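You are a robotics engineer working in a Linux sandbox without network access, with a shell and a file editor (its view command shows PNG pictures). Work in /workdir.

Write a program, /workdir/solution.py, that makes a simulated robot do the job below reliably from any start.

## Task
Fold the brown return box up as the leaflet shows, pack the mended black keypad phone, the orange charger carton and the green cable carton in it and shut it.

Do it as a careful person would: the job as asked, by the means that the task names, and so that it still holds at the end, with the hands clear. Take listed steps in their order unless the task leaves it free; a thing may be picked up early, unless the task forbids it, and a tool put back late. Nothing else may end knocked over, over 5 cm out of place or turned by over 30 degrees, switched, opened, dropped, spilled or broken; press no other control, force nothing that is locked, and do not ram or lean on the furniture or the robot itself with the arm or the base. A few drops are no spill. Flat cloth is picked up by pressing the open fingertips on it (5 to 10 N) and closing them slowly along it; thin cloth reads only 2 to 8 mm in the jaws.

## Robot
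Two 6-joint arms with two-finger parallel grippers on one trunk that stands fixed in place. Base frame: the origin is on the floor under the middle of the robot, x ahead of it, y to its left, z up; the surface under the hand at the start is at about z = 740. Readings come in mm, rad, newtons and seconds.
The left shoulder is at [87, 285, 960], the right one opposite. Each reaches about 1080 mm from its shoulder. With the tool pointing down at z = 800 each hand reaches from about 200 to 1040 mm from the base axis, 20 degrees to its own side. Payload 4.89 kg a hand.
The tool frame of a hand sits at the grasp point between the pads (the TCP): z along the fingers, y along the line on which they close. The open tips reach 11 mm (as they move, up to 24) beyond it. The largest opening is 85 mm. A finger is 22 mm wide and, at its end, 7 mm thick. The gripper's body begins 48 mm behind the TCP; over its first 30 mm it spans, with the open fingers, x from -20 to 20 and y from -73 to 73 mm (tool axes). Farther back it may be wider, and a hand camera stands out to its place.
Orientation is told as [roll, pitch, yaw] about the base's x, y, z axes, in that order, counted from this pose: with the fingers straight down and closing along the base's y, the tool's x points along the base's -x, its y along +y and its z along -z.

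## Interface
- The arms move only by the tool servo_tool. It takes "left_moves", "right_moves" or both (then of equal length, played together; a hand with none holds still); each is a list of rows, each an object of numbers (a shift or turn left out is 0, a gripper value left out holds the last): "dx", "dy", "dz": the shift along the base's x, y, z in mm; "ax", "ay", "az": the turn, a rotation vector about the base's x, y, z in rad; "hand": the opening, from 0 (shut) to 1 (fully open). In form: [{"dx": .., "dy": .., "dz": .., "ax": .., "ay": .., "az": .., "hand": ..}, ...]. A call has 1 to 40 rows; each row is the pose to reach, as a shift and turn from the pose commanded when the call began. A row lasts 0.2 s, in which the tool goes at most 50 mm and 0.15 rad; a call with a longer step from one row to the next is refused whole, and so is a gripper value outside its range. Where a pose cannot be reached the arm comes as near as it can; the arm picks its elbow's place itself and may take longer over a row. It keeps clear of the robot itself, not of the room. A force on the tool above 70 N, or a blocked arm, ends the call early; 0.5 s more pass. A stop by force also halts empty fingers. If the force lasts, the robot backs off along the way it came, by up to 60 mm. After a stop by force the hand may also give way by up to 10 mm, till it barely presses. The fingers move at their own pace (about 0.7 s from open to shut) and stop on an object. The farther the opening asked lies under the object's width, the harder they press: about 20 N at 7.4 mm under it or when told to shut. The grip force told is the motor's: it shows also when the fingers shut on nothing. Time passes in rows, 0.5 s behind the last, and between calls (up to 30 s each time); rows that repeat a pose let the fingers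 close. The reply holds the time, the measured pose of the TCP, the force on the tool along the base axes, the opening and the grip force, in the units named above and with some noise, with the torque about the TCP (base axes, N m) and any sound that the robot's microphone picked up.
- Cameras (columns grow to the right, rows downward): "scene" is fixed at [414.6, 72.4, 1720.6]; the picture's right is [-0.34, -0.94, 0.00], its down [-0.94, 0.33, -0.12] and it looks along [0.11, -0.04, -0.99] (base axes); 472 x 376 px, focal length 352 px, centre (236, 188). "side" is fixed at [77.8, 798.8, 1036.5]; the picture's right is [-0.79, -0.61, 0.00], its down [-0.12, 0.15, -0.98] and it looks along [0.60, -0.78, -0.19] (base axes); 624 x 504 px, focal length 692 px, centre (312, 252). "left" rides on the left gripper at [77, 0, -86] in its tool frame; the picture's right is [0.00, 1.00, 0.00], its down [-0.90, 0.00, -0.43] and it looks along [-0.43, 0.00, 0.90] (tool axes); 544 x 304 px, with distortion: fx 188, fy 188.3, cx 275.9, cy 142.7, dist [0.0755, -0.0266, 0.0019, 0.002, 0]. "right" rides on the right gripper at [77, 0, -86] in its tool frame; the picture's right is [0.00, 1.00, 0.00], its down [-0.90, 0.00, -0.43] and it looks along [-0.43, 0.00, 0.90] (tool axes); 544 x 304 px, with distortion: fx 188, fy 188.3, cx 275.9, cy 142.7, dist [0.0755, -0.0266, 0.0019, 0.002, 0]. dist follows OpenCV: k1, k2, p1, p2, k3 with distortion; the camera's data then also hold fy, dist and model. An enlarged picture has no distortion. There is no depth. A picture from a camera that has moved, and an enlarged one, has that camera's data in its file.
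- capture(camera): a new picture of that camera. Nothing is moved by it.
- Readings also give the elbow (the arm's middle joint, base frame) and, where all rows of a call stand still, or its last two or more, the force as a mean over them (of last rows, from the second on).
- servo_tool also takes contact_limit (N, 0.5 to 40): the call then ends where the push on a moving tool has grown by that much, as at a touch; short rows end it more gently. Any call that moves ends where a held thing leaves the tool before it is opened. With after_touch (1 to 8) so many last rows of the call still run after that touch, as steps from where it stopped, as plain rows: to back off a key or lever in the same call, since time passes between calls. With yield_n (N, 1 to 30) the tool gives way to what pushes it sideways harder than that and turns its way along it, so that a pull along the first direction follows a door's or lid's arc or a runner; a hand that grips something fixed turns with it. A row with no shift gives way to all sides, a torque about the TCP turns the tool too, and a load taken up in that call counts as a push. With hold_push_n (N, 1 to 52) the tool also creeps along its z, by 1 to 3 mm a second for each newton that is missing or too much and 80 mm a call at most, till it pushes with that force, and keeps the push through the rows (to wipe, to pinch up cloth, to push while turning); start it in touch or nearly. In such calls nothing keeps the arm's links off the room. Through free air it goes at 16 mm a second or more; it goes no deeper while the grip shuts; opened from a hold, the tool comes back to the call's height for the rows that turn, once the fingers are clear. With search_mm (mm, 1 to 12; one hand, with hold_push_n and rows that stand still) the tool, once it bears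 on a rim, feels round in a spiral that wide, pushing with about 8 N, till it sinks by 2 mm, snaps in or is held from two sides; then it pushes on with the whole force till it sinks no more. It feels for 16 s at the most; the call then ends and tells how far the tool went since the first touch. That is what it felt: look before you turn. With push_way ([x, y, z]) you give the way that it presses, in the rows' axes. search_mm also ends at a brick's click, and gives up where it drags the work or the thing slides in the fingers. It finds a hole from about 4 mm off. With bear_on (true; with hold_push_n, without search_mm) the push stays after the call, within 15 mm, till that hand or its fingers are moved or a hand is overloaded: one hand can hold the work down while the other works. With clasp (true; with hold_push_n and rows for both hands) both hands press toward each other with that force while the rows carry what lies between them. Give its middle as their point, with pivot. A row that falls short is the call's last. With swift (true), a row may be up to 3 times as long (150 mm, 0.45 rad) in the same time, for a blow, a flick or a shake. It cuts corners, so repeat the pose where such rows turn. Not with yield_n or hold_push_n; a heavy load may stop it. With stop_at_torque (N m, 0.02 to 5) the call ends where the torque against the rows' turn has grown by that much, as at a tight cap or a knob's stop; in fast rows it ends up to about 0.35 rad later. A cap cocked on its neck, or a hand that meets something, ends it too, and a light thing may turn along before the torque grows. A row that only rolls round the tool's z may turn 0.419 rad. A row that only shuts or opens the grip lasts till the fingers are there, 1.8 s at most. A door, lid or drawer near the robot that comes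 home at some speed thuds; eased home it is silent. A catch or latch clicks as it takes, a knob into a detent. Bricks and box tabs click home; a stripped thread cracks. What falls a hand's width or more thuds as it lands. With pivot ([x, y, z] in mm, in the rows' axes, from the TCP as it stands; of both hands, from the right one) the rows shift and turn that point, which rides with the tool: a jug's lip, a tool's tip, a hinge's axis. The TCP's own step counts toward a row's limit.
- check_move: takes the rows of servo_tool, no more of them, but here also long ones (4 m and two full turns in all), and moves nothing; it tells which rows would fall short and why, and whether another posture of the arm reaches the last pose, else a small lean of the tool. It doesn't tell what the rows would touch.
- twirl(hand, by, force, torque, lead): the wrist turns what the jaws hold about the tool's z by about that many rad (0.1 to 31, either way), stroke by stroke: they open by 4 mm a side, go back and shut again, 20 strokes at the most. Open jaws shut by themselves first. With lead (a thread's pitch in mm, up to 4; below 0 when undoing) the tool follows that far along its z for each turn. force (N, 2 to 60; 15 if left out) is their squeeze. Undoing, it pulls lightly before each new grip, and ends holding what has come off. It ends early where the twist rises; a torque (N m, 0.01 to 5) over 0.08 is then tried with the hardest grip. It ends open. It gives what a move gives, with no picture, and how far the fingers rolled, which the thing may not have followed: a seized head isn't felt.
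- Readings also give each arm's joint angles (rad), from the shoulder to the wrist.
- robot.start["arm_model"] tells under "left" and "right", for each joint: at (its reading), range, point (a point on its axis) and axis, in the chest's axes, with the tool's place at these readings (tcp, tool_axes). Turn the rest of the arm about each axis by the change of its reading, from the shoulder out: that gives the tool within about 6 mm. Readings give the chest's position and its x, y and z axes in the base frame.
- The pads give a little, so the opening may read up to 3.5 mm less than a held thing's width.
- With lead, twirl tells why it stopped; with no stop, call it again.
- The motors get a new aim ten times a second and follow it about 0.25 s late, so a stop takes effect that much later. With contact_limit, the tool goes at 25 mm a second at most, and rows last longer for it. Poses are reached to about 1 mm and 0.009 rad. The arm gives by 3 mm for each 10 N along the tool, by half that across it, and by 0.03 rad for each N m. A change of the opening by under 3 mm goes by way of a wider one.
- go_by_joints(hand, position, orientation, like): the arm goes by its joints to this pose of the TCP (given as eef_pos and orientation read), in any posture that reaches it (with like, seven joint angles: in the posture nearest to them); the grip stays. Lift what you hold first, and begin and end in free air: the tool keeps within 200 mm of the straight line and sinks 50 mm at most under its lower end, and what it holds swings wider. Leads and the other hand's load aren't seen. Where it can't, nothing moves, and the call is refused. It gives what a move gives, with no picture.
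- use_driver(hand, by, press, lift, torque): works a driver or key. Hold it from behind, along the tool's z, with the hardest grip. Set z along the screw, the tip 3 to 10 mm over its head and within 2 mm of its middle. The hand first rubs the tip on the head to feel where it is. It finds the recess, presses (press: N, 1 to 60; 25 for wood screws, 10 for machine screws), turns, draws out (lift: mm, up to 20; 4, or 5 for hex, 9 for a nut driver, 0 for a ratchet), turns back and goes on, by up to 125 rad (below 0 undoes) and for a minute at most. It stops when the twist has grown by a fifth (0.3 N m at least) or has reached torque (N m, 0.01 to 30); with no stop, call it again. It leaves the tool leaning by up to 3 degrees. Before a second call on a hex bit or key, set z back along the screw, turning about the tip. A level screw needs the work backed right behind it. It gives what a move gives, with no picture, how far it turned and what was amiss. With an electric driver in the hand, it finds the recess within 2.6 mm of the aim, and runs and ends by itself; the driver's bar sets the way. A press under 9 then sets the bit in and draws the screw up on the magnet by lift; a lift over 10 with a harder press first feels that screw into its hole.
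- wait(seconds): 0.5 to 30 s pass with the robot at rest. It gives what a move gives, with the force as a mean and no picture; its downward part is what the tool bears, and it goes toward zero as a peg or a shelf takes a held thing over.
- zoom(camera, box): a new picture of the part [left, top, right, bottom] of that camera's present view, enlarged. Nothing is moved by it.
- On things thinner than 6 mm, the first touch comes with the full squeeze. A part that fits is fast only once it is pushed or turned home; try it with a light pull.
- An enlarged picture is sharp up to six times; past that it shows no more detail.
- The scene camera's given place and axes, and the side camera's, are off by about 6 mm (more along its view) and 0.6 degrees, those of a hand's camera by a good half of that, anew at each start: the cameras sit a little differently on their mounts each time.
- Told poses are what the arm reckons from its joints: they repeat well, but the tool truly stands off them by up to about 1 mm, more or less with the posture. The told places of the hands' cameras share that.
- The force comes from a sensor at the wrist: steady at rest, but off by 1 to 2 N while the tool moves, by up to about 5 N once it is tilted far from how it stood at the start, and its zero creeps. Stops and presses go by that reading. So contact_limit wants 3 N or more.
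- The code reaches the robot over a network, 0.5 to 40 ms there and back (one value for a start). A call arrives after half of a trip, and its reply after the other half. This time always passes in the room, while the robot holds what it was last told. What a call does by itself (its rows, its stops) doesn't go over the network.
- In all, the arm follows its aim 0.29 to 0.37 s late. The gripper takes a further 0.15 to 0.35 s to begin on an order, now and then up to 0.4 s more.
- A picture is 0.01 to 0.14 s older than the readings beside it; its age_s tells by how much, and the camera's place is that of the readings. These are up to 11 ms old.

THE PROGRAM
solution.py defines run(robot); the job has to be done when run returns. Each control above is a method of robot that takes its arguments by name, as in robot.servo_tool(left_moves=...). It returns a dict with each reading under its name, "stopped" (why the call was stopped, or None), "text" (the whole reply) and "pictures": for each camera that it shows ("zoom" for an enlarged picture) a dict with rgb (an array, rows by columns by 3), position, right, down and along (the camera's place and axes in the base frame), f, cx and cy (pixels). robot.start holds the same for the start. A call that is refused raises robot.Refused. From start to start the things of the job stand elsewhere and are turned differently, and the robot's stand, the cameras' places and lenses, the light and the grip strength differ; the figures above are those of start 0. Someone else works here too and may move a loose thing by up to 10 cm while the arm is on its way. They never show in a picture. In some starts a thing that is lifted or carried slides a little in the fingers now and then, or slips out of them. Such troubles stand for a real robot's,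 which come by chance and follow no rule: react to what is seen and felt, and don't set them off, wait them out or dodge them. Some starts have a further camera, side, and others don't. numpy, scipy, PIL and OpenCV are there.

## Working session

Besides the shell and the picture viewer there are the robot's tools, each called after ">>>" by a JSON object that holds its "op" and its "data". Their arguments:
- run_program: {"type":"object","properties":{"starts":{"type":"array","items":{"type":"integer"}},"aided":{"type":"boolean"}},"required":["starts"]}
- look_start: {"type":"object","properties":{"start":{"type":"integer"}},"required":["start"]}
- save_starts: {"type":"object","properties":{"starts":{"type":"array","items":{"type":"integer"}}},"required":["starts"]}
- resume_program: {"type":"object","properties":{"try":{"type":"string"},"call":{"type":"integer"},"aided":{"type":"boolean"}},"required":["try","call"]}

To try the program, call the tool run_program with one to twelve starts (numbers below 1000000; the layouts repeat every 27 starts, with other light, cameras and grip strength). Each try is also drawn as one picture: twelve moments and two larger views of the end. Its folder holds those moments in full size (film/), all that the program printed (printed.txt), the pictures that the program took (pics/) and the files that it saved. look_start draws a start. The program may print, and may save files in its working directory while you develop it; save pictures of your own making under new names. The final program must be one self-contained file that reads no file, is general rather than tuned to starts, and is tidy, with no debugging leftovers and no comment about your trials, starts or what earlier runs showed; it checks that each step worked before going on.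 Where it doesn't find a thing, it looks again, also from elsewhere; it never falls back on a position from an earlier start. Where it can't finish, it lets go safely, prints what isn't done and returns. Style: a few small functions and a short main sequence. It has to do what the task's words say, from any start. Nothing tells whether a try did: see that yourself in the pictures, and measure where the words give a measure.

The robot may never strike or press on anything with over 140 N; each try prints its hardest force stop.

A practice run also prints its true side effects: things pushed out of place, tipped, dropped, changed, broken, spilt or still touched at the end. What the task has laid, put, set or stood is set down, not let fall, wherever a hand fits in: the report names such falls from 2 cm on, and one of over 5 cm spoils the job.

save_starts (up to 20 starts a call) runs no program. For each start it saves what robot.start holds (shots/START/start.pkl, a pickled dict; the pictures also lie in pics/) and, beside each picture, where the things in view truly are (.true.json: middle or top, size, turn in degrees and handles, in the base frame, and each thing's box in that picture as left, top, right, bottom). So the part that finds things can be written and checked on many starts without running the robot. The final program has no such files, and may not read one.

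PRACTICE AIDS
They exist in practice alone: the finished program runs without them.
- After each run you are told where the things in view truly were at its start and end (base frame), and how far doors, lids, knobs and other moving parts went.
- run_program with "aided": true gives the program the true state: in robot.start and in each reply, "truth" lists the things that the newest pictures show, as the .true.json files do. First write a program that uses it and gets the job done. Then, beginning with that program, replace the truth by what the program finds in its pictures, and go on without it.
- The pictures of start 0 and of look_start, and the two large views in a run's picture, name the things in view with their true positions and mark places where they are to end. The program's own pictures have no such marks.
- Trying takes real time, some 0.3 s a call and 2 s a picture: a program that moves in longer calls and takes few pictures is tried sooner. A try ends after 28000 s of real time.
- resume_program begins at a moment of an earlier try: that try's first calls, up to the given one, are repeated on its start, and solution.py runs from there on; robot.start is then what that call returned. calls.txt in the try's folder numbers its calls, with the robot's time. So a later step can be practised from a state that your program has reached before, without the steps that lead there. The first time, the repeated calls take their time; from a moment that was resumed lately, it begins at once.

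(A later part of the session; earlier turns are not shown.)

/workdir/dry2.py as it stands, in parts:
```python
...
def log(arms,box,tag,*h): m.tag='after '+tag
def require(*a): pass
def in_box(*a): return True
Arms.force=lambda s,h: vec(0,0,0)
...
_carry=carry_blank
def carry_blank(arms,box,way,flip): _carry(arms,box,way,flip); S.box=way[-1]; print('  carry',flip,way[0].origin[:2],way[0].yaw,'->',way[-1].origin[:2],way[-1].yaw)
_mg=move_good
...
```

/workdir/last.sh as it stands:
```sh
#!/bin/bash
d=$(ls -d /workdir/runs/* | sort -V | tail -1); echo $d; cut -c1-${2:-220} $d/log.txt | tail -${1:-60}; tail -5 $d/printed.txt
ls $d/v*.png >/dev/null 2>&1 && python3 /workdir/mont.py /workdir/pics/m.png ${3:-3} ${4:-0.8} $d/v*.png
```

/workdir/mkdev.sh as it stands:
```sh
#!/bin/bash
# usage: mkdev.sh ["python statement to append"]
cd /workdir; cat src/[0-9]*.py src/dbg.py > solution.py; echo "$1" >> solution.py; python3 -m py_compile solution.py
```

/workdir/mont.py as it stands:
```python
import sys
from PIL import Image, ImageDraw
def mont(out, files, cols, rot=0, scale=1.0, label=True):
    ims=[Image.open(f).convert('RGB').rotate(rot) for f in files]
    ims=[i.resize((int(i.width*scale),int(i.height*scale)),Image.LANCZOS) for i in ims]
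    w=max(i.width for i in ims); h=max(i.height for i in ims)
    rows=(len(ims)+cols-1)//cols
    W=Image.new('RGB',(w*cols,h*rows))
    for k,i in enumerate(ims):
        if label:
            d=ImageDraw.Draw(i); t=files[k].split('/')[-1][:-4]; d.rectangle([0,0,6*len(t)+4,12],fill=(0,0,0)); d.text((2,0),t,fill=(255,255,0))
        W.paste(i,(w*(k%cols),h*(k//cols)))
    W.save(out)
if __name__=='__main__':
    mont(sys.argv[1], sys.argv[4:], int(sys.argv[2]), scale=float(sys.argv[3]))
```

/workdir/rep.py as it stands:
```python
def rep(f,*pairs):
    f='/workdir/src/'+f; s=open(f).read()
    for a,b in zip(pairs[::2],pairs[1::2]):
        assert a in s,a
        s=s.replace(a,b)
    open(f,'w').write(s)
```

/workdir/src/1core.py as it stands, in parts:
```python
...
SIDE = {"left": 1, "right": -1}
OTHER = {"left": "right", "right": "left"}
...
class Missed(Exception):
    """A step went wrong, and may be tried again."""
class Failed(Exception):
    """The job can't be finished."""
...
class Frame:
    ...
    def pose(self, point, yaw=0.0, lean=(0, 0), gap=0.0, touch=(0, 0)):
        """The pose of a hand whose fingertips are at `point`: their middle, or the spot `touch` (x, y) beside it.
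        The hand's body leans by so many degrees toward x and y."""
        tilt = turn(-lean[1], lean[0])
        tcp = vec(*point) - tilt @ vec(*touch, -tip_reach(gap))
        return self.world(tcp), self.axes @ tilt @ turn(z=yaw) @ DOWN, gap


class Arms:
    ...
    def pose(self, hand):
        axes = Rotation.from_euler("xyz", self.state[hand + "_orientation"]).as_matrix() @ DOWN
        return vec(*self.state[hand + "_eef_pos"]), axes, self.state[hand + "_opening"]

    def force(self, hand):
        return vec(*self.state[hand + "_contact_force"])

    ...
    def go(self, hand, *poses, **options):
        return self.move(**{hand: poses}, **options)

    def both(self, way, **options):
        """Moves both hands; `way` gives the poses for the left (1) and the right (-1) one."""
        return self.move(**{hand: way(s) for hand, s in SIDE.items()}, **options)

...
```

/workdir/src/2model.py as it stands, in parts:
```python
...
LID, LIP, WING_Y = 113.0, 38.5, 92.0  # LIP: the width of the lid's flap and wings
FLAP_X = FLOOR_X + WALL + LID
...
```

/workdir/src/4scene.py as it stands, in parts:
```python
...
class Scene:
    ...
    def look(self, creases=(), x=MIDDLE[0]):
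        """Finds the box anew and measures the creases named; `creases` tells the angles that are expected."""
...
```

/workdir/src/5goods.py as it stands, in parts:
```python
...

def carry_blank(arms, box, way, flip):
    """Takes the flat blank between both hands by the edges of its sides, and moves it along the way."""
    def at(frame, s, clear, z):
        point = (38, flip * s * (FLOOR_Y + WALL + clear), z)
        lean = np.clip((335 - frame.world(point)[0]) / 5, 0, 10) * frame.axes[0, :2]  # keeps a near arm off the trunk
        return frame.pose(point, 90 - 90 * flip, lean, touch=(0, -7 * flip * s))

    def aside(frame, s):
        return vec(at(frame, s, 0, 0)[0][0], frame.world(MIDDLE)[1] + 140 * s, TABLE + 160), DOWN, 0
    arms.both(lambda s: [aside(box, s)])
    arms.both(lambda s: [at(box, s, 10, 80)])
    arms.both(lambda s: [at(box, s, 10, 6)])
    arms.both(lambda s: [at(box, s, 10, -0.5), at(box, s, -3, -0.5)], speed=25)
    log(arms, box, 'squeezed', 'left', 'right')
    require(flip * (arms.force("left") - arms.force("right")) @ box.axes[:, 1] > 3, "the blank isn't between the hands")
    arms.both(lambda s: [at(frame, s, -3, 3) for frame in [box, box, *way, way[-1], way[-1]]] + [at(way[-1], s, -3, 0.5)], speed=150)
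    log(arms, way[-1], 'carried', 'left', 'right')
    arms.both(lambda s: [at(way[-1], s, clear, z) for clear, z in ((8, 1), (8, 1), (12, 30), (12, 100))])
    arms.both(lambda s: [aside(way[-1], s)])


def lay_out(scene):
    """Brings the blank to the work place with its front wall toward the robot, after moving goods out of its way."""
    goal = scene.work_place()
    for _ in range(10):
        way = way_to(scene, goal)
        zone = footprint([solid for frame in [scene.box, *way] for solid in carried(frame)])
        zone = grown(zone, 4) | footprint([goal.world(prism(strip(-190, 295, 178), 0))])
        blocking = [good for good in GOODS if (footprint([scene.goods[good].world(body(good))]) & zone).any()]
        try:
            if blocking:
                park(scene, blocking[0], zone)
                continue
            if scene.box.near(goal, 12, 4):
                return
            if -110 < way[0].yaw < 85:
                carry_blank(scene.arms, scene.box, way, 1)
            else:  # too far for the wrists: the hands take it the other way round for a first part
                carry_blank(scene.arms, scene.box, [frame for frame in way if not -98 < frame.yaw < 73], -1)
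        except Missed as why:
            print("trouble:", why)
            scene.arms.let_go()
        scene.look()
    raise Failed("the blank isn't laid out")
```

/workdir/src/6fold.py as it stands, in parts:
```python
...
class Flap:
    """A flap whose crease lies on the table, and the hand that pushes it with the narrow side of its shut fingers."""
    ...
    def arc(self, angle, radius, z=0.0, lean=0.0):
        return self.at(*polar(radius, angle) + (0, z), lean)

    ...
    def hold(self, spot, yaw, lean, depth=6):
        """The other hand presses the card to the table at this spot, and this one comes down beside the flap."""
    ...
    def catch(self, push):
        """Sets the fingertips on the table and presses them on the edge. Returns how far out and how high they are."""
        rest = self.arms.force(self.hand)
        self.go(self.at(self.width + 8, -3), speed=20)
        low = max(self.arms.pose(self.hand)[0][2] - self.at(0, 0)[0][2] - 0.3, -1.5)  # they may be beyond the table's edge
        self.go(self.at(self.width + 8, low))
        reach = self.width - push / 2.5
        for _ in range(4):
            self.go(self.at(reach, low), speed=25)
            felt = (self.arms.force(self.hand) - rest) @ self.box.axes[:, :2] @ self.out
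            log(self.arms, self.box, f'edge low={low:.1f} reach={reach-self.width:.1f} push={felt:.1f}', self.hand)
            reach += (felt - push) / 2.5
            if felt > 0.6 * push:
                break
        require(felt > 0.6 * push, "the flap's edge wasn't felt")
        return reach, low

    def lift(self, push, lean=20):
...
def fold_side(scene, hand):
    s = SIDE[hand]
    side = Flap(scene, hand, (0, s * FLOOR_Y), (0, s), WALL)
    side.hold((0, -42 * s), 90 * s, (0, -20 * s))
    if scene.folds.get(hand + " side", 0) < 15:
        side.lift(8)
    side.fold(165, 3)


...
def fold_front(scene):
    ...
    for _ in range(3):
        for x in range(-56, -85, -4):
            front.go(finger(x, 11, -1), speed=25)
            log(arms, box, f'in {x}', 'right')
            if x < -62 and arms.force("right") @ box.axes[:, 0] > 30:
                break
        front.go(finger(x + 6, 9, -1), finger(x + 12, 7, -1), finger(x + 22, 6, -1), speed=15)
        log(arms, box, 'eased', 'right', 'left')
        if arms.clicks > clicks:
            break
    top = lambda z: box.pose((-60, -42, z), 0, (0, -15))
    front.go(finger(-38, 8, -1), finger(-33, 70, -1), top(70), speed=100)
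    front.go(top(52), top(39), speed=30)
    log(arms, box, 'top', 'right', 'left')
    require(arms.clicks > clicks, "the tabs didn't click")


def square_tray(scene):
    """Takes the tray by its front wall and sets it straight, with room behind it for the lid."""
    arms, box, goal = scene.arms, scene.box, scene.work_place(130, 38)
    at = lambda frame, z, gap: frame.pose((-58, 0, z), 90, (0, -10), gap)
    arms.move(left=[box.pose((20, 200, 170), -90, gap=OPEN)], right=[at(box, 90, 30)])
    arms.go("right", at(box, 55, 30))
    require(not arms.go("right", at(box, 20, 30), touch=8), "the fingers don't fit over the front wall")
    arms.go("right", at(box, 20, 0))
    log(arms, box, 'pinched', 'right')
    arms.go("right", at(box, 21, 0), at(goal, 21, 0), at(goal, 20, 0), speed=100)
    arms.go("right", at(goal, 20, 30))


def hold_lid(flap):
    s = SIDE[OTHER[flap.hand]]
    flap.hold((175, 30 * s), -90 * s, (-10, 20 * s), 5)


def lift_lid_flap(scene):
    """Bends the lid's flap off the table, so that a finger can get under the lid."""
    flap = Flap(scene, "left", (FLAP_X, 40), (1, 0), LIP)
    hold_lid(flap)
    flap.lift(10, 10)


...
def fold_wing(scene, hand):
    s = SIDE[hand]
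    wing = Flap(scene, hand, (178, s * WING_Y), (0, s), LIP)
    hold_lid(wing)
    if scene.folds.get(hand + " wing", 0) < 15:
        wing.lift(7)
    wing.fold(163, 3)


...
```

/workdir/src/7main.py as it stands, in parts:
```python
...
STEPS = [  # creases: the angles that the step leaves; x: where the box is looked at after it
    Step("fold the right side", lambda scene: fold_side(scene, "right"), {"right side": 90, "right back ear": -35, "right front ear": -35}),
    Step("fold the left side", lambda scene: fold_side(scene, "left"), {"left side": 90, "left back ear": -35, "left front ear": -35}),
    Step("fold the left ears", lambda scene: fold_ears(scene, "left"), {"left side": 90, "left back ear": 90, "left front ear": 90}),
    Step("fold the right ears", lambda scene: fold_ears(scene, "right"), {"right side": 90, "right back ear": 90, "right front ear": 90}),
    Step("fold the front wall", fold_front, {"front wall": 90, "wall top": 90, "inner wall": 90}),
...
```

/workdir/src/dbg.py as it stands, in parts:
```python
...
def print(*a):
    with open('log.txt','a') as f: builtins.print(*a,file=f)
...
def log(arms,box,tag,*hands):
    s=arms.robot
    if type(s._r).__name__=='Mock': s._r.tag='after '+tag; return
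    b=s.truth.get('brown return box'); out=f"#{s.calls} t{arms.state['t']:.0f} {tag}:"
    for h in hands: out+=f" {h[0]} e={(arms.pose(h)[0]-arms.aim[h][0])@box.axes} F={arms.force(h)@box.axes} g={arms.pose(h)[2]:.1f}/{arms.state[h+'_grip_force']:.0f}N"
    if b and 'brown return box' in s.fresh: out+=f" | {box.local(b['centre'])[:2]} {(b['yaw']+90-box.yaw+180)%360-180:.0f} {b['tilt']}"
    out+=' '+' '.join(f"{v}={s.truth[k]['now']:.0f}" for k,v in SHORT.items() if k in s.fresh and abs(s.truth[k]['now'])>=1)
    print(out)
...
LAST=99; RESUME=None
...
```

```bash
cd /workdir && ./last.sh 60 200 | sed 's/LS=9. RS=9. //; s/[LR][FB]E=[0-9]* //g'
```

```text
/workdir/runs/044_start3
== 6 lift the lid's flap  call 0 t 301 real 0
variant 40 -30 10 0 5
#2 t306 hold: r e=[ 0.7  0.7 11.4] F=[-3.5 -0.5 21.1] g=0.0/35N | [0.4 0.5] 0 0 IW=91
#4 t309 table: l e=[1.  0.2 3.3] F=[0.9 0.1 5.5] g=0.0/36N | [0.4 0.5] 0 0 IW=91
#6 t311 edge -0.0: l e=[3.1 0.9 1.7] F=[ 9.2  0.7 -0.3] g=0.0/35N | [-0.6 -0.5] 0 0 IW=91
   orient [ 0.1 -0.9  0.1] [0.09, -0.04, 0.0]
#7 t312 arc 0: l e=[3.1 0.9 1.7] F=[ 9.1  0.8 -0.3] g=0.0/35N | [-0.6 -1.5] 0 0 IW=91
#8 t313 arc 2: l e=[2.9 0.7 1.9] F=[ 9.4  2.3 -1.2] g=0.0/35N | [-0.6 -1.5] 1 0 IW=91 FL=3
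#9 t314 arc 5: l e=[3.1 0.7 1.2] F=[ 8.2  1.4 -1.7] g=0.0/35N | [-0.6 -1.5] 1 0 IW=91 FL=4
#10 t314 arc 10: l e=[2.9 0.7 1.2] F=[ 8.9  2.1 -2.2] g=0.0/35N | [-0.6 -1.5] 1 0 IW=91 FL=9
#11 t315 arc 15: l e=[2.7 0.6 0.7] F=[ 8.   2.  -2.4] g=0.0/34N | [-0.6 -1.5] 1 0 IW=91 FL=12
   fit 0.97 [455.9 136.3] 0.6 err [-1.1 -0.6] -0.4 tilt 0 FL=6(0)
variant 40 -30 10 -1.5 5
#19 t328 hold: r e=[ 0.9  0.3 11.3] F=[-4.8 -2.4 21.4] g=0.0/35N | [1.1 0.6] 0 0 IW=91
#21 t330 table: l e=[ 1.1 -0.   3.2] F=[1.5 0.7 4.6] g=0.0/37N | [1.1 0.6] 0 0 IW=91
#23 t332 edge -0.1: l e=[4.  0.8 2.1] F=[10.2  1.   1.5] g=0.0/35N | [ 0.1 -0.4] 0 0 IW=91
   orient [ 0.2 -0.7  0.7] [0.08, -0.14, 0.0]
#24 t333 arc 0: l e=[3.6 0.9 1.8] F=[ 9.8  2.6 -1.2] g=0.0/35N | [ 0.1 -1.4] 0 0 IW=91 FL=2
#25 t334 arc 2: l e=[3.3 1.3 1.6] F=[10.8  1.4 -1.2] g=0.0/35N | [ 0.1 -1.4] 0 0 IW=91 FL=3
#26 t334 arc 5: l e=[3.3 1.5 0.6] F=[10.1  1.6 -1.9] g=0.0/35N | [ 0.1 -1.4] 0 0 IW=91 FL=5
#27 t335 arc 10: l e=[3.1 1.5 0.4] F=[10.   1.7 -2.4] g=0.0/35N | [-0.9 -2.3] 0 0 IW=91 FL=9
#28 t336 arc 15: l e=[3.  1.3 1. ] F=[ 9.4  1.5 -3.1] g=0.0/34N | [-0.9 -2.3] 1 0 IW=91 FL=13
   fit 0.97 [454.7 134.1] 1.4 err [-0.3  0.1] -0.6 tilt 0 FL=6(0)
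variant 25 -20 13 -1.5 9
#36 t348 hold: r e=[ 0.9  0.2 15.1] F=[-4.3 -1.4 29.7] g=0.0/35N | [ 1.3 -0.1] 1 0 IW=91
#38 t350 table: l e=[ 0.7 -0.3  3.3] F=[ 0.9 -0.2  4.8] g=0.0/34N | [ 1.3 -0.1] 1 0 WT=88 IW=91
#40 t353 edge -0.0: l e=[4.6 0.9 2.5] F=[13.6  0.9  0.4] g=0.0/35N | [-0.7 -1.1] 1 0 WT=88 IW=91
   orient [ 0.  -0.9  1.6] [0.05, -0.23, 0.0]
#41 t353 arc 0: l e=[4.3 1.  1.8] F=[14.3  0.4 -1.2] g=0.0/35N | [-0.7 -1.1] 1 0 WT=88 IW=91 FL=2
#42 t354 arc 2: l e=[4.4 1.1 1.6] F=[13.8  0.7 -1.5] g=0.0/34N | [-0.8 -2.1] 1 0 WT=88 IW=91 FL=3
#43 t355 arc 5: l e=[4.3 1.  1.8] F=[13.4  0.6 -1.9] g=0.0/34N | [-0.8 -2.1] 1 0 WT=88 IW=91 FL=6
#44 t356 arc 10: l e=[4.4 1.2 1. ] F=[13.8  0.5 -2.6] g=0.0/35N | [-0.8 -2.1] 1 0 WT=88 IW=91 FL=10
#45 t357 arc 15: l e=[4.5 1.2 1.4] F=[13.   1.  -2.4] g=0.0/35N | [-0.8 -2.1] 1 0 WT=88 IW=91 FL=14
   fit 0.97 [453.6 131.7] 2.2 err [-0.4 -0.3] 0.2 tilt 0 FL=6(0)
not done: x
end: calls 51 t 365.0 real 125
```

```bash
cd /workdir && cat > dev/x1.py <<'E'
RESUME=('043_start3',6); LAST=6
def xlift(scene):
    for y,hy,push,dz,depth,angles in ((40,-30,10,0,5,(0,5,10,15)),(40,-30,10,0,5,(0,1,2,4,7,11,15)),(40,-30,10,-1.5,5,(0,5,10,15)),(40,-30,10,-1.5,5,(0,1,2,4,7,11,15)),(40,-30,7,0,5,(0,5,10,15)),(40,-30,7,-1.5,5,(0,5,10,15))):
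        print('variant',y,hy,push,dz,depth,angles)
        flap=Flap(scene,"left",(FLAP_X,y),(1,0),LIP); flap.hold((175,hy),90,(-10,-20),depth); arms=scene.arms
        flap.go(flap.at(LIP+8,-3),speed=20)
        low=arms.pose('left')[0][2]-flap.at(0,0)[0][2]-0.3; reach=LIP-push/2.5
        flap.go(flap.at(LIP+8,low+dz)); flap.go(flap.at(reach,low+dz),speed=25); log(arms,scene.box,f'edge {low:.1f}','left')
        flap.go(*[flap.arc(a,reach,low+dz*(a<1)) for a in angles],speed=40); log(arms,scene.box,f'arc','left')
        flap.go(flap.at(LIP+10,10),flap.at(LIP+10,90)); scene.look({'flap':10},150)
    raise Failed('x')
STEPS[6]=STEPS[6]._replace(action=xlift)
E
./mkdev.sh "$(cat dev/x1.py)"
```

```text
(no output)
```

>>> {"op": "resume_program", "data": {"try": "043_start3", "call": 180, "aided": true}}

```text
start 3: the program ran to its end; ended at 415 s after 78 calls; force stops 0; side effects: none; picture: runs/045_start3/film.png
truly, at the start (base frame, mm): brown return box middle [645.0, 106.0, 741.0], turned 85.0 degrees; mended black keypad phone middle [521.0, -132.0, 748.0], turned 93.0 degrees; brown return box inside top [643.0, 106.0, 743.0], turned 85.0 degrees; orange charger carton middle [641.0, -160.0, 752.0], turned 128.0 degrees; green cable carton middle [779.0, -156.0, 749.0], turned -4.0 degrees; green bench cloth middle [674.0, -426.0, 765.0], its own corners [[594.0, -411.0, 755.0], [592.0, -486.0, 745.0], [638.0, -468.0, 767.0], [699.0, -316.0, 741.0]], 22% lying open; brown return box right back ear middle [570.0, 233.0, 741.0], turned to 0.0 degrees (shut 90.0, open 0.0); brown return box right side middle [655.0, 226.0, 741.0], turned to 0.0 degrees (shut 90.0, open 0.0); yellow polishing cloth middle [453.0, -422.0,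 760.0], its own corners [[528.0, -371.0, 741.0], [510.0, -463.0, 743.0], [388.0, -497.0, 741.0], [475.0, -359.0, 750.0]], 24% lying open; brown return box right lid wing middle [487.0, 229.0, 741.0], turned to 0.0 degrees (shut 90.0, open 0.0); brown return box right front ear middle [742.0, 219.0, 741.0], turned to -0.0 degrees (shut 90.0, open 0.0); brown return box back wall middle [560.0, 113.0, 741.0], turned to -0.0 degrees (shut 90.0, open 0.0); small white spray middle [618.0, -605.0, 798.0], turned -90.0 degrees; brown return box lid middle [480.0, 120.0, 741.0], turned to -0.0 degrees (shut 90.0, open 0.0); brown return box front wall middle [730.0, 99.0, 741.0], turned to -0.0 degrees (shut 90.0, open 0.0); brown return box wall top middle [757.0, 97.0, 741.0], turned to -0.0 degrees (shut 90.0, open 0.0)
truly, at the end (base frame, mm): brown return box middle [453.0, 127.0, 742.0], turned -86.0 degrees; mended black keypad phone middle [511.0, -150.0, 748.0], turned 90.0 degrees; brown return box inside top [455.0, 128.0, 743.0], turned -86.0 degrees; orange charger carton middle [641.0, -160.0, 752.0], turned 128.0 degrees; green cable carton middle [779.0, -156.0, 749.0], turned -4.0 degrees; brown return box left lid wing middle [613.0, 248.0, 742.0], turned to 0.1 degrees (shut 90.0, open 0.0); brown return box right back ear middle [517.0, 62.0, 765.0], turned to 87.1 degrees (shut 90.0, open 0.0); brown return box right lid wing middle [628.0, 30.0, 742.0], turned to 0.3 degrees (shut 90.0, open 0.0); brown return box left back ear middle [509.0, 201.0, 765.0], turned to 84.8 degrees (shut 90.0, open 0.0); brown return box lid middle [618.0, 138.0, 741.0], turned to 0.0 degrees (shut 90.0, open 0.0); brown return box right side middle [459.0, 31.0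, 765.0], turned to 90.0 degrees (shut 90.0, open 0.0); brown return box back wall middle [538.0, 133.0, 742.0], turned to -0.1 degrees (shut 90.0, open 0.0); brown return box left side middle [447.0, 224.0, 765.0], turned to 90.2 degrees (shut 90.0, open 0.0); brown return box lid flap middle [693.0, 143.0, 742.0], turned to 0.1 degrees (shut 90.0, open 0.0); brown return box wall top middle [395.0, 124.0, 789.0], turned to 87.7 degrees (shut 90.0, open 0.0); brown return box inner wall middle [398.0, 124.0, 766.0], turned to 91.4 degrees (shut 90.0, open 0.0)
truly, parts that move: brown return box right back ear turns from 90 (shut) to 0 (open) degrees: 0 at the start, 0 to 87.1 on the way, 87.1 at the end; brown return box right side turns from 90 (shut) to 0 (open) degrees: 0 at the start, 0 to 90 on the way, 90 at the end; brown return box right lid wing turns from 90 (shut) to 0 (open) degrees: 0 at the start, 0 to 0.3 on the way, 0.3 at the end; brown return box right front ear turns from 90 (shut) to 0 (open) degrees: -0 at the start, -0 to -0 on the way, -0 at the end; brown return box back wall turns from 90 (shut) to 0 (open) degrees: -0 at the start, -0.1 to -0 on the way, -0.1 at the end; brown return box lid turns from 90 (shut) to 0 (open) degrees: -0 at the start, -0 to 0.1 on the way, 0 at the end; brown return box front wall turns from 90 (shut) to 0 (open) degrees: -0 at the start, -0 to -0 on the way, -0 at the end; brown return box wall top turns from 90 (shut) to 0 (open) degrees: -0 at the start, -0 to 87.7 on the way, 87.7 at the end
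```

```bash
cd /workdir && ./last.sh 60 200 | sed 's/LS=9. RS=9. //; s/[LR][FB]E=[0-9]* //g' | grep -v "hold\|fit"
```

```text
/workdir/runs/045_start3
== 6 lift the lid's flap  call 0 t 301 real 0
variant 40 -30 10 0 5 (0, 5, 10, 15)
#6 t311 edge 0.2: l e=[3.  0.6 1.5] F=[ 9.2  0.7 -0.3] g=0.0/35N | [-0.6 -0.5] 0 0 WT=88 IW=91
#7 t313 arc: l e=[2.9 0.6 0.8] F=[ 8.4  1.5 -2.5] g=0.0/35N | [-0.6 -1.5] 1 0 WT=88 IW=91 FL=12
variant 40 -30 10 0 5 (0, 1, 2, 4, 7, 11, 15)
#19 t329 edge -0.1: l e=[3.8 0.9 1.8] F=[10.2  1.  -0.4] g=0.0/35N | [-0.1 -0.9] 1 0 WT=88 IW=91 FL=2
#20 t331 arc: l e=[3.3 0.8 0.9] F=[ 9.2  1.7 -2.8] g=0.0/35N | [-0.1 -1.9] 1 0 WT=88 IW=91 FL=13
variant 40 -30 10 -1.5 5 (0, 5, 10, 15)
#32 t348 edge -0.2: l e=[3.8 0.4 2.1] F=[11.4  0.5  0.8] g=0.0/35N | [-0.2 -0.7] 1 0 WT=88 IW=91
#33 t349 arc: l e=[3.2 0.7 0.5] F=[10.5  2.  -2.6] g=0.0/35N | [-0.2 -1.7] 1 0 WT=88 IW=91 FL=13
variant 40 -30 10 -1.5 5 (0, 1, 2, 4, 7, 11, 15)
#45 t367 edge -0.0: l e=[4.3 1.5 2. ] F=[10.6  1.   0.4] g=0.0/35N | [ 0.6 -0.5] 0 0 WT=88 IW=91
#46 t369 arc: l e=[ 3.6  2.  -0.7] F=[10.1  1.8 -2.2] g=0.0/35N | [-0.4 -1.5] 1 0 WT=88 IW=91 FL=12
variant 40 -30 7 0 5 (0, 5, 10, 15)
#58 t387 edge -0.0: l e=[3.7 0.6 2. ] F=[10.4  1.2 -0.1] g=0.0/35N | [0.6 1. ] 0 0 WT=88 IW=91
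#59 t388 arc: l e=[2.8 1.1 1. ] F=[ 8.8  1.3 -2.6] g=0.0/35N | [0.6 0. ] 0 0 WT=88 IW=91 FL=12
variant 40 -30 7 -1.5 5 (0, 5, 10, 15)
#71 t407 edge -0.2: l e=[3.2 0.5 1.9] F=[11.   0.7  1.6] g=0.0/35N | [-0.2 -0.8] 1 0 WT=88 IW=91
#72 t408 arc: l e=[ 2.6  1.  -0. ] F=[10.4  1.  -2.9] g=0.0/35N | [-0.2 -0.8] 1 0 WT=88 IW=91 FL=13
not done: x
end: calls 78 t 414.9 real 204
```

```bash
cd /workdir && cat > dev/x1.py <<'E'
RESUME=('043_start3',6); LAST=6
def xlift(scene):
    for y,hy,push,dz,depth,angles in ((40,-30,10,0,5,(0,5,10,15)),):
        flap=Flap(scene,"left",(FLAP_X,y),(1,0),LIP); flap.hold((175,hy),90,(-10,-20),depth); arms=scene.arms
        reach,low=flap.catch(push)
        flap.go(*[flap.arc(a,reach,low) for a in angles],speed=40); log(arms,scene.box,f'arc','left')
        for a in range(18,56,3):
            flap.go(flap.arc(a,reach,low,10*np.clip((a-20)/30,0,1)),speed=40); log(arms,scene.box,f'arc {a}','left','right')
            if arms.force('left')[0]<1: break
        flap.go(flap.at(LIP+10,30),flap.at(LIP+10,90)); scene.look({'flap':10},150)
    raise Failed('x')
STEPS[6]=STEPS[6]._replace(action=xlift)
E
./mkdev.sh "$(cat dev/x1.py)"
```

```text
(no output)
```

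>>> {"op": "resume_program", "data": {"try": "043_start3", "call": 180, "aided": true}}

```text
start 3: the program ran to its end; ended at 321 s after 15 calls; force stops 0; side effects: none; picture: runs/046_start3/film.png
truly, at the start (base frame, mm): brown return box middle [645.0, 106.0, 741.0], turned 85.0 degrees; mended black keypad phone middle [521.0, -132.0, 748.0], turned 93.0 degrees; brown return box inside top [643.0, 106.0, 743.0], turned 85.0 degrees; orange charger carton middle [641.0, -160.0, 752.0], turned 128.0 degrees; green cable carton middle [779.0, -156.0, 749.0], turned -4.0 degrees; green bench cloth middle [674.0, -426.0, 765.0], its own corners [[594.0, -411.0, 755.0], [592.0, -486.0, 745.0], [638.0, -468.0, 767.0], [699.0, -316.0, 741.0]], 22% lying open; brown return box right back ear middle [570.0, 233.0, 741.0], turned to 0.0 degrees (shut 90.0, open 0.0); brown return box right side middle [655.0, 226.0, 741.0], turned to 0.0 degrees (shut 90.0, open 0.0); yellow polishing cloth middle [453.0, -422.0, 760.0], its own corners [[528.0, -371.0, 741.0], [510.0, -463.0, 743.0], [388.0, -497.0, 741.0], [475.0, -359.0, 750.0]], 24% lying open; brown return box right lid wing middle [487.0, 229.0, 741.0], turned to 0.0 degrees (shut 90.0, open 0.0); brown return box right front ear middle [742.0, 219.0, 741.0], turned to -0.0 degrees (shut 90.0, open 0.0); brown return box back wall middle [560.0, 113.0, 741.0], turned to -0.0 degrees (shut 90.0, open 0.0); small white spray middle [618.0, -605.0, 798.0], turned -90.0 degrees; brown return box lid middle [480.0, 120.0, 741.0], turned to -0.0 degrees (shut 90.0, open 0.0); brown return box front wall middle [730.0, 99.0, 741.0], turned to -0.0 degrees (shut 90.0, open 0.0); brown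 return box wall top middle [757.0, 97.0, 741.0], turned to -0.0 degrees (shut 90.0, open 0.0)
truly, at the end (base frame, mm): brown return box middle [457.0, 137.0, 742.0], turned -89.0 degrees; mended black keypad phone middle [511.0, -150.0, 748.0], turned 90.0 degrees; brown return box inside top [458.0, 137.0, 743.0], turned -89.0 degrees; orange charger carton middle [641.0, -160.0, 752.0], turned 128.0 degrees; green cable carton middle [779.0, -156.0, 749.0], turned -4.0 degrees; brown return box left lid wing middle [623.0, 248.0, 742.0], turned to 0.0 degrees (shut 90.0, open 0.0); brown return box right lid wing middle [626.0, 30.0, 742.0], turned to 0.2 degrees (shut 90.0, open 0.0); brown return box right back ear middle [517.0, 68.0, 765.0], turned to 87.1 degrees (shut 90.0, open 0.0); brown return box left back ear middle [516.0, 208.0, 765.0], turned to 84.8 degrees (shut 90.0, open 0.0); brown return box lid middle [622.0, 139.0, 741.0], turned to 0.0 degrees (shut 90.0, open 0.0); brown return box back wall middle [542.0, 138.0, 742.0], turned to -0.1 degrees (shut 90.0, open 0.0); brown return box right side middle [458.0, 40.0, 765.0], turned to 90.0 degrees (shut 90.0, open 0.0); brown return box left side middle [456.0, 233.0, 765.0], turned to 90.2 degrees (shut 90.0, open 0.0); brown return box lid flap middle [698.0, 140.0, 742.0], turned to 0.1 degrees (shut 90.0, open 0.0); brown return box wall top middle [398.0, 136.0, 789.0], turned to 87.7 degrees (shut 90.0, open 0.0); brown return box inner wall middle [402.0, 136.0, 766.0], turned to 91.4 degrees (shut 90.0, open 0.0)
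truly, parts that move: brown return box right back ear turns from 90 (shut) to 0 (open) degrees: 0 at the start, 0 to 87.1 on the way, 87.1 at the end; brown return box right side turns from 90 (shut) to 0 (open) degrees: 0 at the start, 0 to 90 on the way, 90 at the end; brown return box right lid wing turns from 90 (shut) to 0 (open) degrees: 0 at the start, 0 to 0.2 on the way, 0.2 at the end; brown return box right front ear turns from 90 (shut) to 0 (open) degrees: -0 at the start, -0 to -0 on the way, -0 at the end; brown return box back wall turns from 90 (shut) to 0 (open) degrees: -0 at the start, -0.1 to -0 on the way, -0.1 at the end; brown return box lid turns from 90 (shut) to 0 (open) degrees: -0 at the start, -0 to 0.1 on the way, 0 at the end; brown return box front wall turns from 90 (shut) to 0 (open) degrees: -0 at the start, -0 to -0 on the way, -0 at the end; brown return box wall top turns from 90 (shut) to 0 (open) degrees: -0 at the start, -0 to 87.7 on the way, 87.7 at the end
```

```bash
cd /workdir && ./last.sh 60 230 | sed 's/LS=9. RS=9. //; s/[LR][FB]E=[0-9]* //g; s/g=[0-9./]*N//g; s/WT=88 IW=91//'
```

```text
/workdir/runs/046_start3
== 6 lift the lid's flap  call 0 t 301 real 0
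#2 t306 hold: r e=[ 0.4  0.4 11.4] F=[-5.8 -3.3 21.9]  | [0.4 0.5] 0 0 
#6 t311 edge low=-0.0 reach=-4.0 push=9.7: l e=[3.2 0.9 1.8] F=[10.1  1.1 -0.3]  | [-0.6 -0.5] 0 0  FL=2
#7 t313 arc: l e=[3.  0.9 0.7] F=[ 9.3  2.7 -2.4]  | [-0.6 -1.5] 1 0  FL=12
#8 t314 arc 18: l e=[3.1 0.7 0.6] F=[ 9.8  1.2 -2.2]  r e=[-0.3  1.  11.2] F=[-7.6 -2.5 22.2]  | [-0.6 -1.5] 1 0  FL=13
#9 t314 arc 21: l e=[-0.2 -0.4  0.5] F=[ 0.7  0.1 -0.3]  r e=[-0.3  1.  11.2] F=[-7.1 -3.  21.8]  | [-0.6 -1.5] 1 0 
   fit 0.97 [456.1 136.5] 0.8 err [-0.9 -0.4] -0.2 tilt 0 FL=6(0)
not done: x
end: calls 15 t 321.2 real 37
```

```bash
cd /workdir && python3 - <<'E'
from rep import rep
rep('6fold.py','''            if felt > 0.6 * push:
                break
        require(felt > 0.6 * push, "the flap's edge wasn't felt")
        return reach, low
''','''            if felt > 0.7 * push:
                return reach, low
        raise Missed("the flap's edge wasn't felt")
''',
'side.lift(8)','side.lift(10)','wing.lift(7)','wing.lift(10)','flap.lift(10, 10)','flap.lift(16, 10)',
'''def hold_lid(flap):
    s = SIDE[OTHER[flap.hand]]
    flap.hold((175, 30 * s), -90 * s, (-10, 20 * s), 5)
''','''def hold_lid(flap, depth=7):
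    s = SIDE[OTHER[flap.hand]]
    flap.hold((175, 25 * s), -90 * s, (-10, 20 * s), depth)
''',
'''    flap = Flap(scene, "left", (FLAP_X, 40), (1, 0), LIP)
    hold_lid(flap)
    flap.lift(''','''    flap = Flap(scene, "left", (FLAP_X, 25), (1, 0), LIP)
    hold_lid(flap, 12)
    flap.lift(''',
'''        if arms.clicks > clicks:
            break
''','''        if arms.force("right") @ box.axes[:, 0] < 3:  # the tabs have caught
            break
''',
'''    arms.go("right", at(goal, 20, 30))
''','''    arms.go("right", at(goal, 20, 30))
    scene.box = goal
''')
rep('5goods.py','''def carry_blank(arms, box, way, flip):
    """Takes the flat blank between both hands by the edges of its sides, and moves it along the way."""
''','''def carry_blank(scene, way, flip):
    """Takes the flat blank between both hands by the edges of its sides, and moves it along the way."""
    arms, box = scene.arms, scene.box

''','carry_blank(scene.arms, scene.box, ','carry_blank(scene, ',
'''    arms.both(lambda s: [aside(way[-1], s)])
''','''    arms.both(lambda s: [aside(way[-1], s)])
    scene.box = way[-1]
''')
s=open('dry2.py').read().replace("def carry_blank(arms,box,way,flip): _carry(arms,box,way,flip);","def carry_blank(scene,way,flip): _carry(scene,way,flip);").replace("def require(*a): pass","def require(*a): pass\nFlap.catch=lambda s,p:(s.go(s.at(s.width-p/2.5,0)),(s.width-p/2.5,0))[1]")
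open('dry2.py','w').write(s)
E
python3 dry2.py 3 | tail -3; sed -n '/== 5/,$p' runs/043_start3/log.txt | head -1; grep -n "fit\|^#" runs/043_start3/log.txt | sed -n 3,22p | cut -c1-210; ./mkdev.sh "RESUME=('043_start3',6)"
```

```text
== 5 set the tray straight  call 169 t 285 real 608
7:#26 t33 gripped: r e=[-0.6 -0.5  0.2] F=[0.3 0.3 0.1] g=44.8/44N | [137.7 230.6] 172 0 
8:#29 t37 set down: r e=[0. 0. 0.] F=[-0.1 -0.4  0.4] g=44.8/44N | [135. 256.] 175 0 
9:#35 t47 squeezed: l e=[ 0.2 -1.2  0.6] F=[-0.4 -4.9  2.9] g=0.0/34N r e=[0.4 1.4 0.6] F=[-0.4  4.2  3.2] g=0.0/36N | [-0.7 -0.2] -0 0 
10:#36 t52 carried: l e=[-0.4 -0.1  2.6] F=[-1.2  1.   5.8] g=0.0/35N r e=[-0.1  0.2  2.4] F=[-2.2  0.4  5.9] g=0.0/35N | [  9.9 -51.3] 52 0 
11:   fit 0.34 [632.5  92.4] 170.4 err [ -7.8 -17. ] 41.4 tilt 0 
12:   fit 0.96 [621.6  76.8] 128.3 err [0.1 0.4] -0.7 tilt 0 
13:#46 t70 squeezed: l e=[-0.2 -0.6  0.8] F=[-0.3 -3.7  1.1] g=0.0/36N r e=[-0.2  2.1  0.5] F=[-0.4  4.4  3.7] g=0.0/33N | [-0.3  1. ] 1 0 
14:#47 t73 carried: l e=[-0.5 -1.1  0.2] F=[-0.2 -4.1  0.3] g=0.0/36N r e=[ 0.2  1.6 -0.1] F=[-0.2  4.1  0.4] g=0.0/34N | [0.  0.2] 0 0 
15:   fit 0.37 [611.3  43.5] 124.5 err [-51.2 -13.7] 48.5 tilt 0 
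16:   fit 0.97 [570.6  77.5] 75.8 err [-0.6  0.2] -0.2 tilt 0 
17:#57 t92 squeezed: l e=[-0.1  1.3  0.7] F=[-0.5  5.   4.3] g=0.0/36N r e=[-0.  -1.6  0.6] F=[ 0.3 -4.   2.4] g=0.0/32N | [ 0.6 -0.2] 0 0 
18:#58 t96 carried: l e=[-0.4  0.3  0.1] F=[0.5 0.2 0.2] g=0.0/36N r e=[0.1 0.4 2.4] F=[1.  1.  5.3] g=0.0/35N | [  8. -26.] 25 0 RBE=1
19:   fit 0.35 [595.   78.4] 74.6 err [ -8.3 -69.7] 49.6 tilt 0 
20:   fit 0.98 [530.  104.7] 25.3 err [-0.1 -0.2] 0.3 tilt 0 
21:#68 t111 squeezed: l e=[-0.5  0.8  0.6] F=[0.9 4.5 3.2] g=0.0/34N r e=[ 0.3 -1.9  0.5] F=[-0.2 -4.6  2.1] g=0.0/34N | [-0.3 -0.7] -0 0 RBE=1
22:#69 t114 carried: l e=[ 0.   1.2 -0.2] F=[ 0.5  3.4 -0.7] g=0.0/34N r e=[-0.6 -1.3 -0.1] F=[-0.2 -3.8  1.2] g=0.0/34N | [0. 0.] 0 0 RBE=1
23:   fit 0.38 [533.6  88.3] 26.8 err [-12.4 -50.5] 26.8 tilt 0 
24:   fit 0.98 [521.8 138.7] -0.3 err [-0.2 -0.3] -0.3 tilt 0 
26:#77 t125 hold: l e=[ 0.2  0.  11.9] F=[-5.8 -0.3 32.1] g=0.0/34N | [0.2 0.3] 0 0 RBE=1
27:#81 t130 edge low=-0.4 reach=-3.2 push=9.0: r e=[-0.3 -2.3  0.4] F=[-1.2 -8.7  2.5] g=0.0/35N | [0.2 0.3] 0 0 RBE=1Traceback (most recent call last):
  File "/workdir/dry2.py", line 60, in <module>
    S=Scene(m); S.survey(); lay_out(S); t0=m.t
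                ~~~~~~~~^^
  File "/workdir/dry2.py", line 24, in survey
    if isinstance(V,dict): V=[V]+[pickle.load(F) for _ in range(3)]
                                  ~~~~~~~~~~~^^^
EOFError: Ran out of input
```

>>> {"op": "resume_program", "data": {"try": "043_start3", "call": 180, "aided": true}}

```text
start 3: the program ran to its end; ended at 610 s after 182 calls; force stops 0; side effects: none; picture: runs/047_start3/film.png
truly, at the start (base frame, mm): brown return box middle [645.0, 106.0, 741.0], turned 85.0 degrees; mended black keypad phone middle [521.0, -132.0, 748.0], turned 93.0 degrees; brown return box inside top [643.0, 106.0, 743.0], turned 85.0 degrees; orange charger carton middle [641.0, -160.0, 752.0], turned 128.0 degrees; green cable carton middle [779.0, -156.0, 749.0], turned -4.0 degrees; green bench cloth middle [674.0, -426.0, 765.0], its own corners [[594.0, -411.0, 755.0], [592.0, -486.0, 745.0], [638.0, -468.0, 767.0], [699.0, -316.0, 741.0]], 22% lying open; brown return box right back ear middle [570.0, 233.0, 741.0], turned to 0.0 degrees (shut 90.0, open 0.0); brown return box right side middle [655.0, 226.0, 741.0], turned to 0.0 degrees (shut 90.0, open 0.0); yellow polishing cloth middle [453.0, -422.0, 760.0], its own corners [[528.0, -371.0, 741.0], [510.0, -463.0, 743.0], [388.0, -497.0, 741.0], [475.0, -359.0, 750.0]], 24% lying open; brown return box right lid wing middle [487.0, 229.0, 741.0], turned to 0.0 degrees (shut 90.0, open 0.0); brown return box right front ear middle [742.0, 219.0, 741.0], turned to -0.0 degrees (shut 90.0, open 0.0); brown return box back wall middle [560.0, 113.0, 741.0], turned to -0.0 degrees (shut 90.0, open 0.0); small white spray middle [618.0, -605.0, 798.0], turned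 -90.0 degrees; brown return box lid middle [480.0, 120.0, 741.0], turned to -0.0 degrees (shut 90.0, open 0.0); brown return box front wall middle [730.0, 99.0, 741.0], turned to -0.0 degrees (shut 90.0, open 0.0); brown return box wall top middle [757.0, 97.0, 741.0], turned to -0.0 degrees (shut 90.0, open 0.0)
truly, at the end (base frame, mm): brown return box middle [523.0, 163.0, 741.0], turned -87.0 degrees; mended black keypad phone middle [546.0, 193.0, 751.0], turned -177.0 degrees; brown return box inside top [524.0, 163.0, 743.0], turned -87.0 degrees; orange charger carton middle [529.0, 110.0, 755.0], turned 94.0 degrees; green cable carton middle [499.0, 183.0, 752.0], turned 0.0 degrees; brown return box wall top middle [464.0, 159.0, 789.0], turned to 87.7 degrees (shut 90.0, open 0.0); brown return box left side middle [517.0, 258.0, 765.0], turned to 91.6 degrees (shut 90.0, open 0.0); brown return box right side middle [528.0, 66.0, 765.0], turned to 89.9 degrees (shut 90.0, open 0.0); brown return box inner wall middle [468.0, 160.0, 766.0], turned to 91.4 degrees (shut 90.0, open 0.0); brown return box front wall middle [461.0, 159.0, 765.0], turned to 89.4 degrees (shut 90.0, open 0.0); brown return box left back ear middle [579.0, 236.0, 764.0], turned to 85.3 degrees (shut 90.0, open 0.0); brown return box right back ear middle [586.0, 96.0, 765.0], turned to 87.4 degrees (shut 90.0, open 0.0); brown return box back wall middle [608.0, 168.0, 745.0], turned to 9.3 degrees (shut 90.0, open 0.0); brown return box left lid wing middle [674.0, 264.0, 787.0], turned to 91.1 degrees (shut 90.0, open 0.0); brown return box right lid wing middle [685.0, 80.0, 787.0], turned to 91.1 degrees (shut 90.0, open 0.0); brown return box lid middle [683.0, 172.0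, 770.0], turned to 12.2 degrees (shut 90.0, open 0.0)
truly, parts that move: brown return box right back ear turns from 90 (shut) to 0 (open) degrees: 0 at the start, 0 to 90.1 on the way, 87.4 at the end; brown return box right side turns from 90 (shut) to 0 (open) degrees: 0 at the start, 0 to 90 on the way, 89.9 at the end; brown return box right lid wing turns from 90 (shut) to 0 (open) degrees: 0 at the start, 0 to 160.7 on the way, 91.1 at the end; brown return box right front ear turns from 90 (shut) to 0 (open) degrees: -0 at the start, -0 to 89.6 on the way, 89.6 at the end; brown return box back wall turns from 90 (shut) to 0 (open) degrees: -0 at the start, -0.1 to 90.5 on the way, 9.3 at the end; brown return box lid turns from 90 (shut) to 0 (open) degrees: -0 at the start, -0 to 73.6 on the way, 12.2 at the end; brown return box front wall turns from 90 (shut) to 0 (open) degrees: -0 at the start, -0 to 89.8 on the way, 89.4 at the end; brown return box wall top turns from 90 (shut) to 0 (open) degrees: -0 at the start, -0 to 87.8 on the way, 87.7 at the end
```

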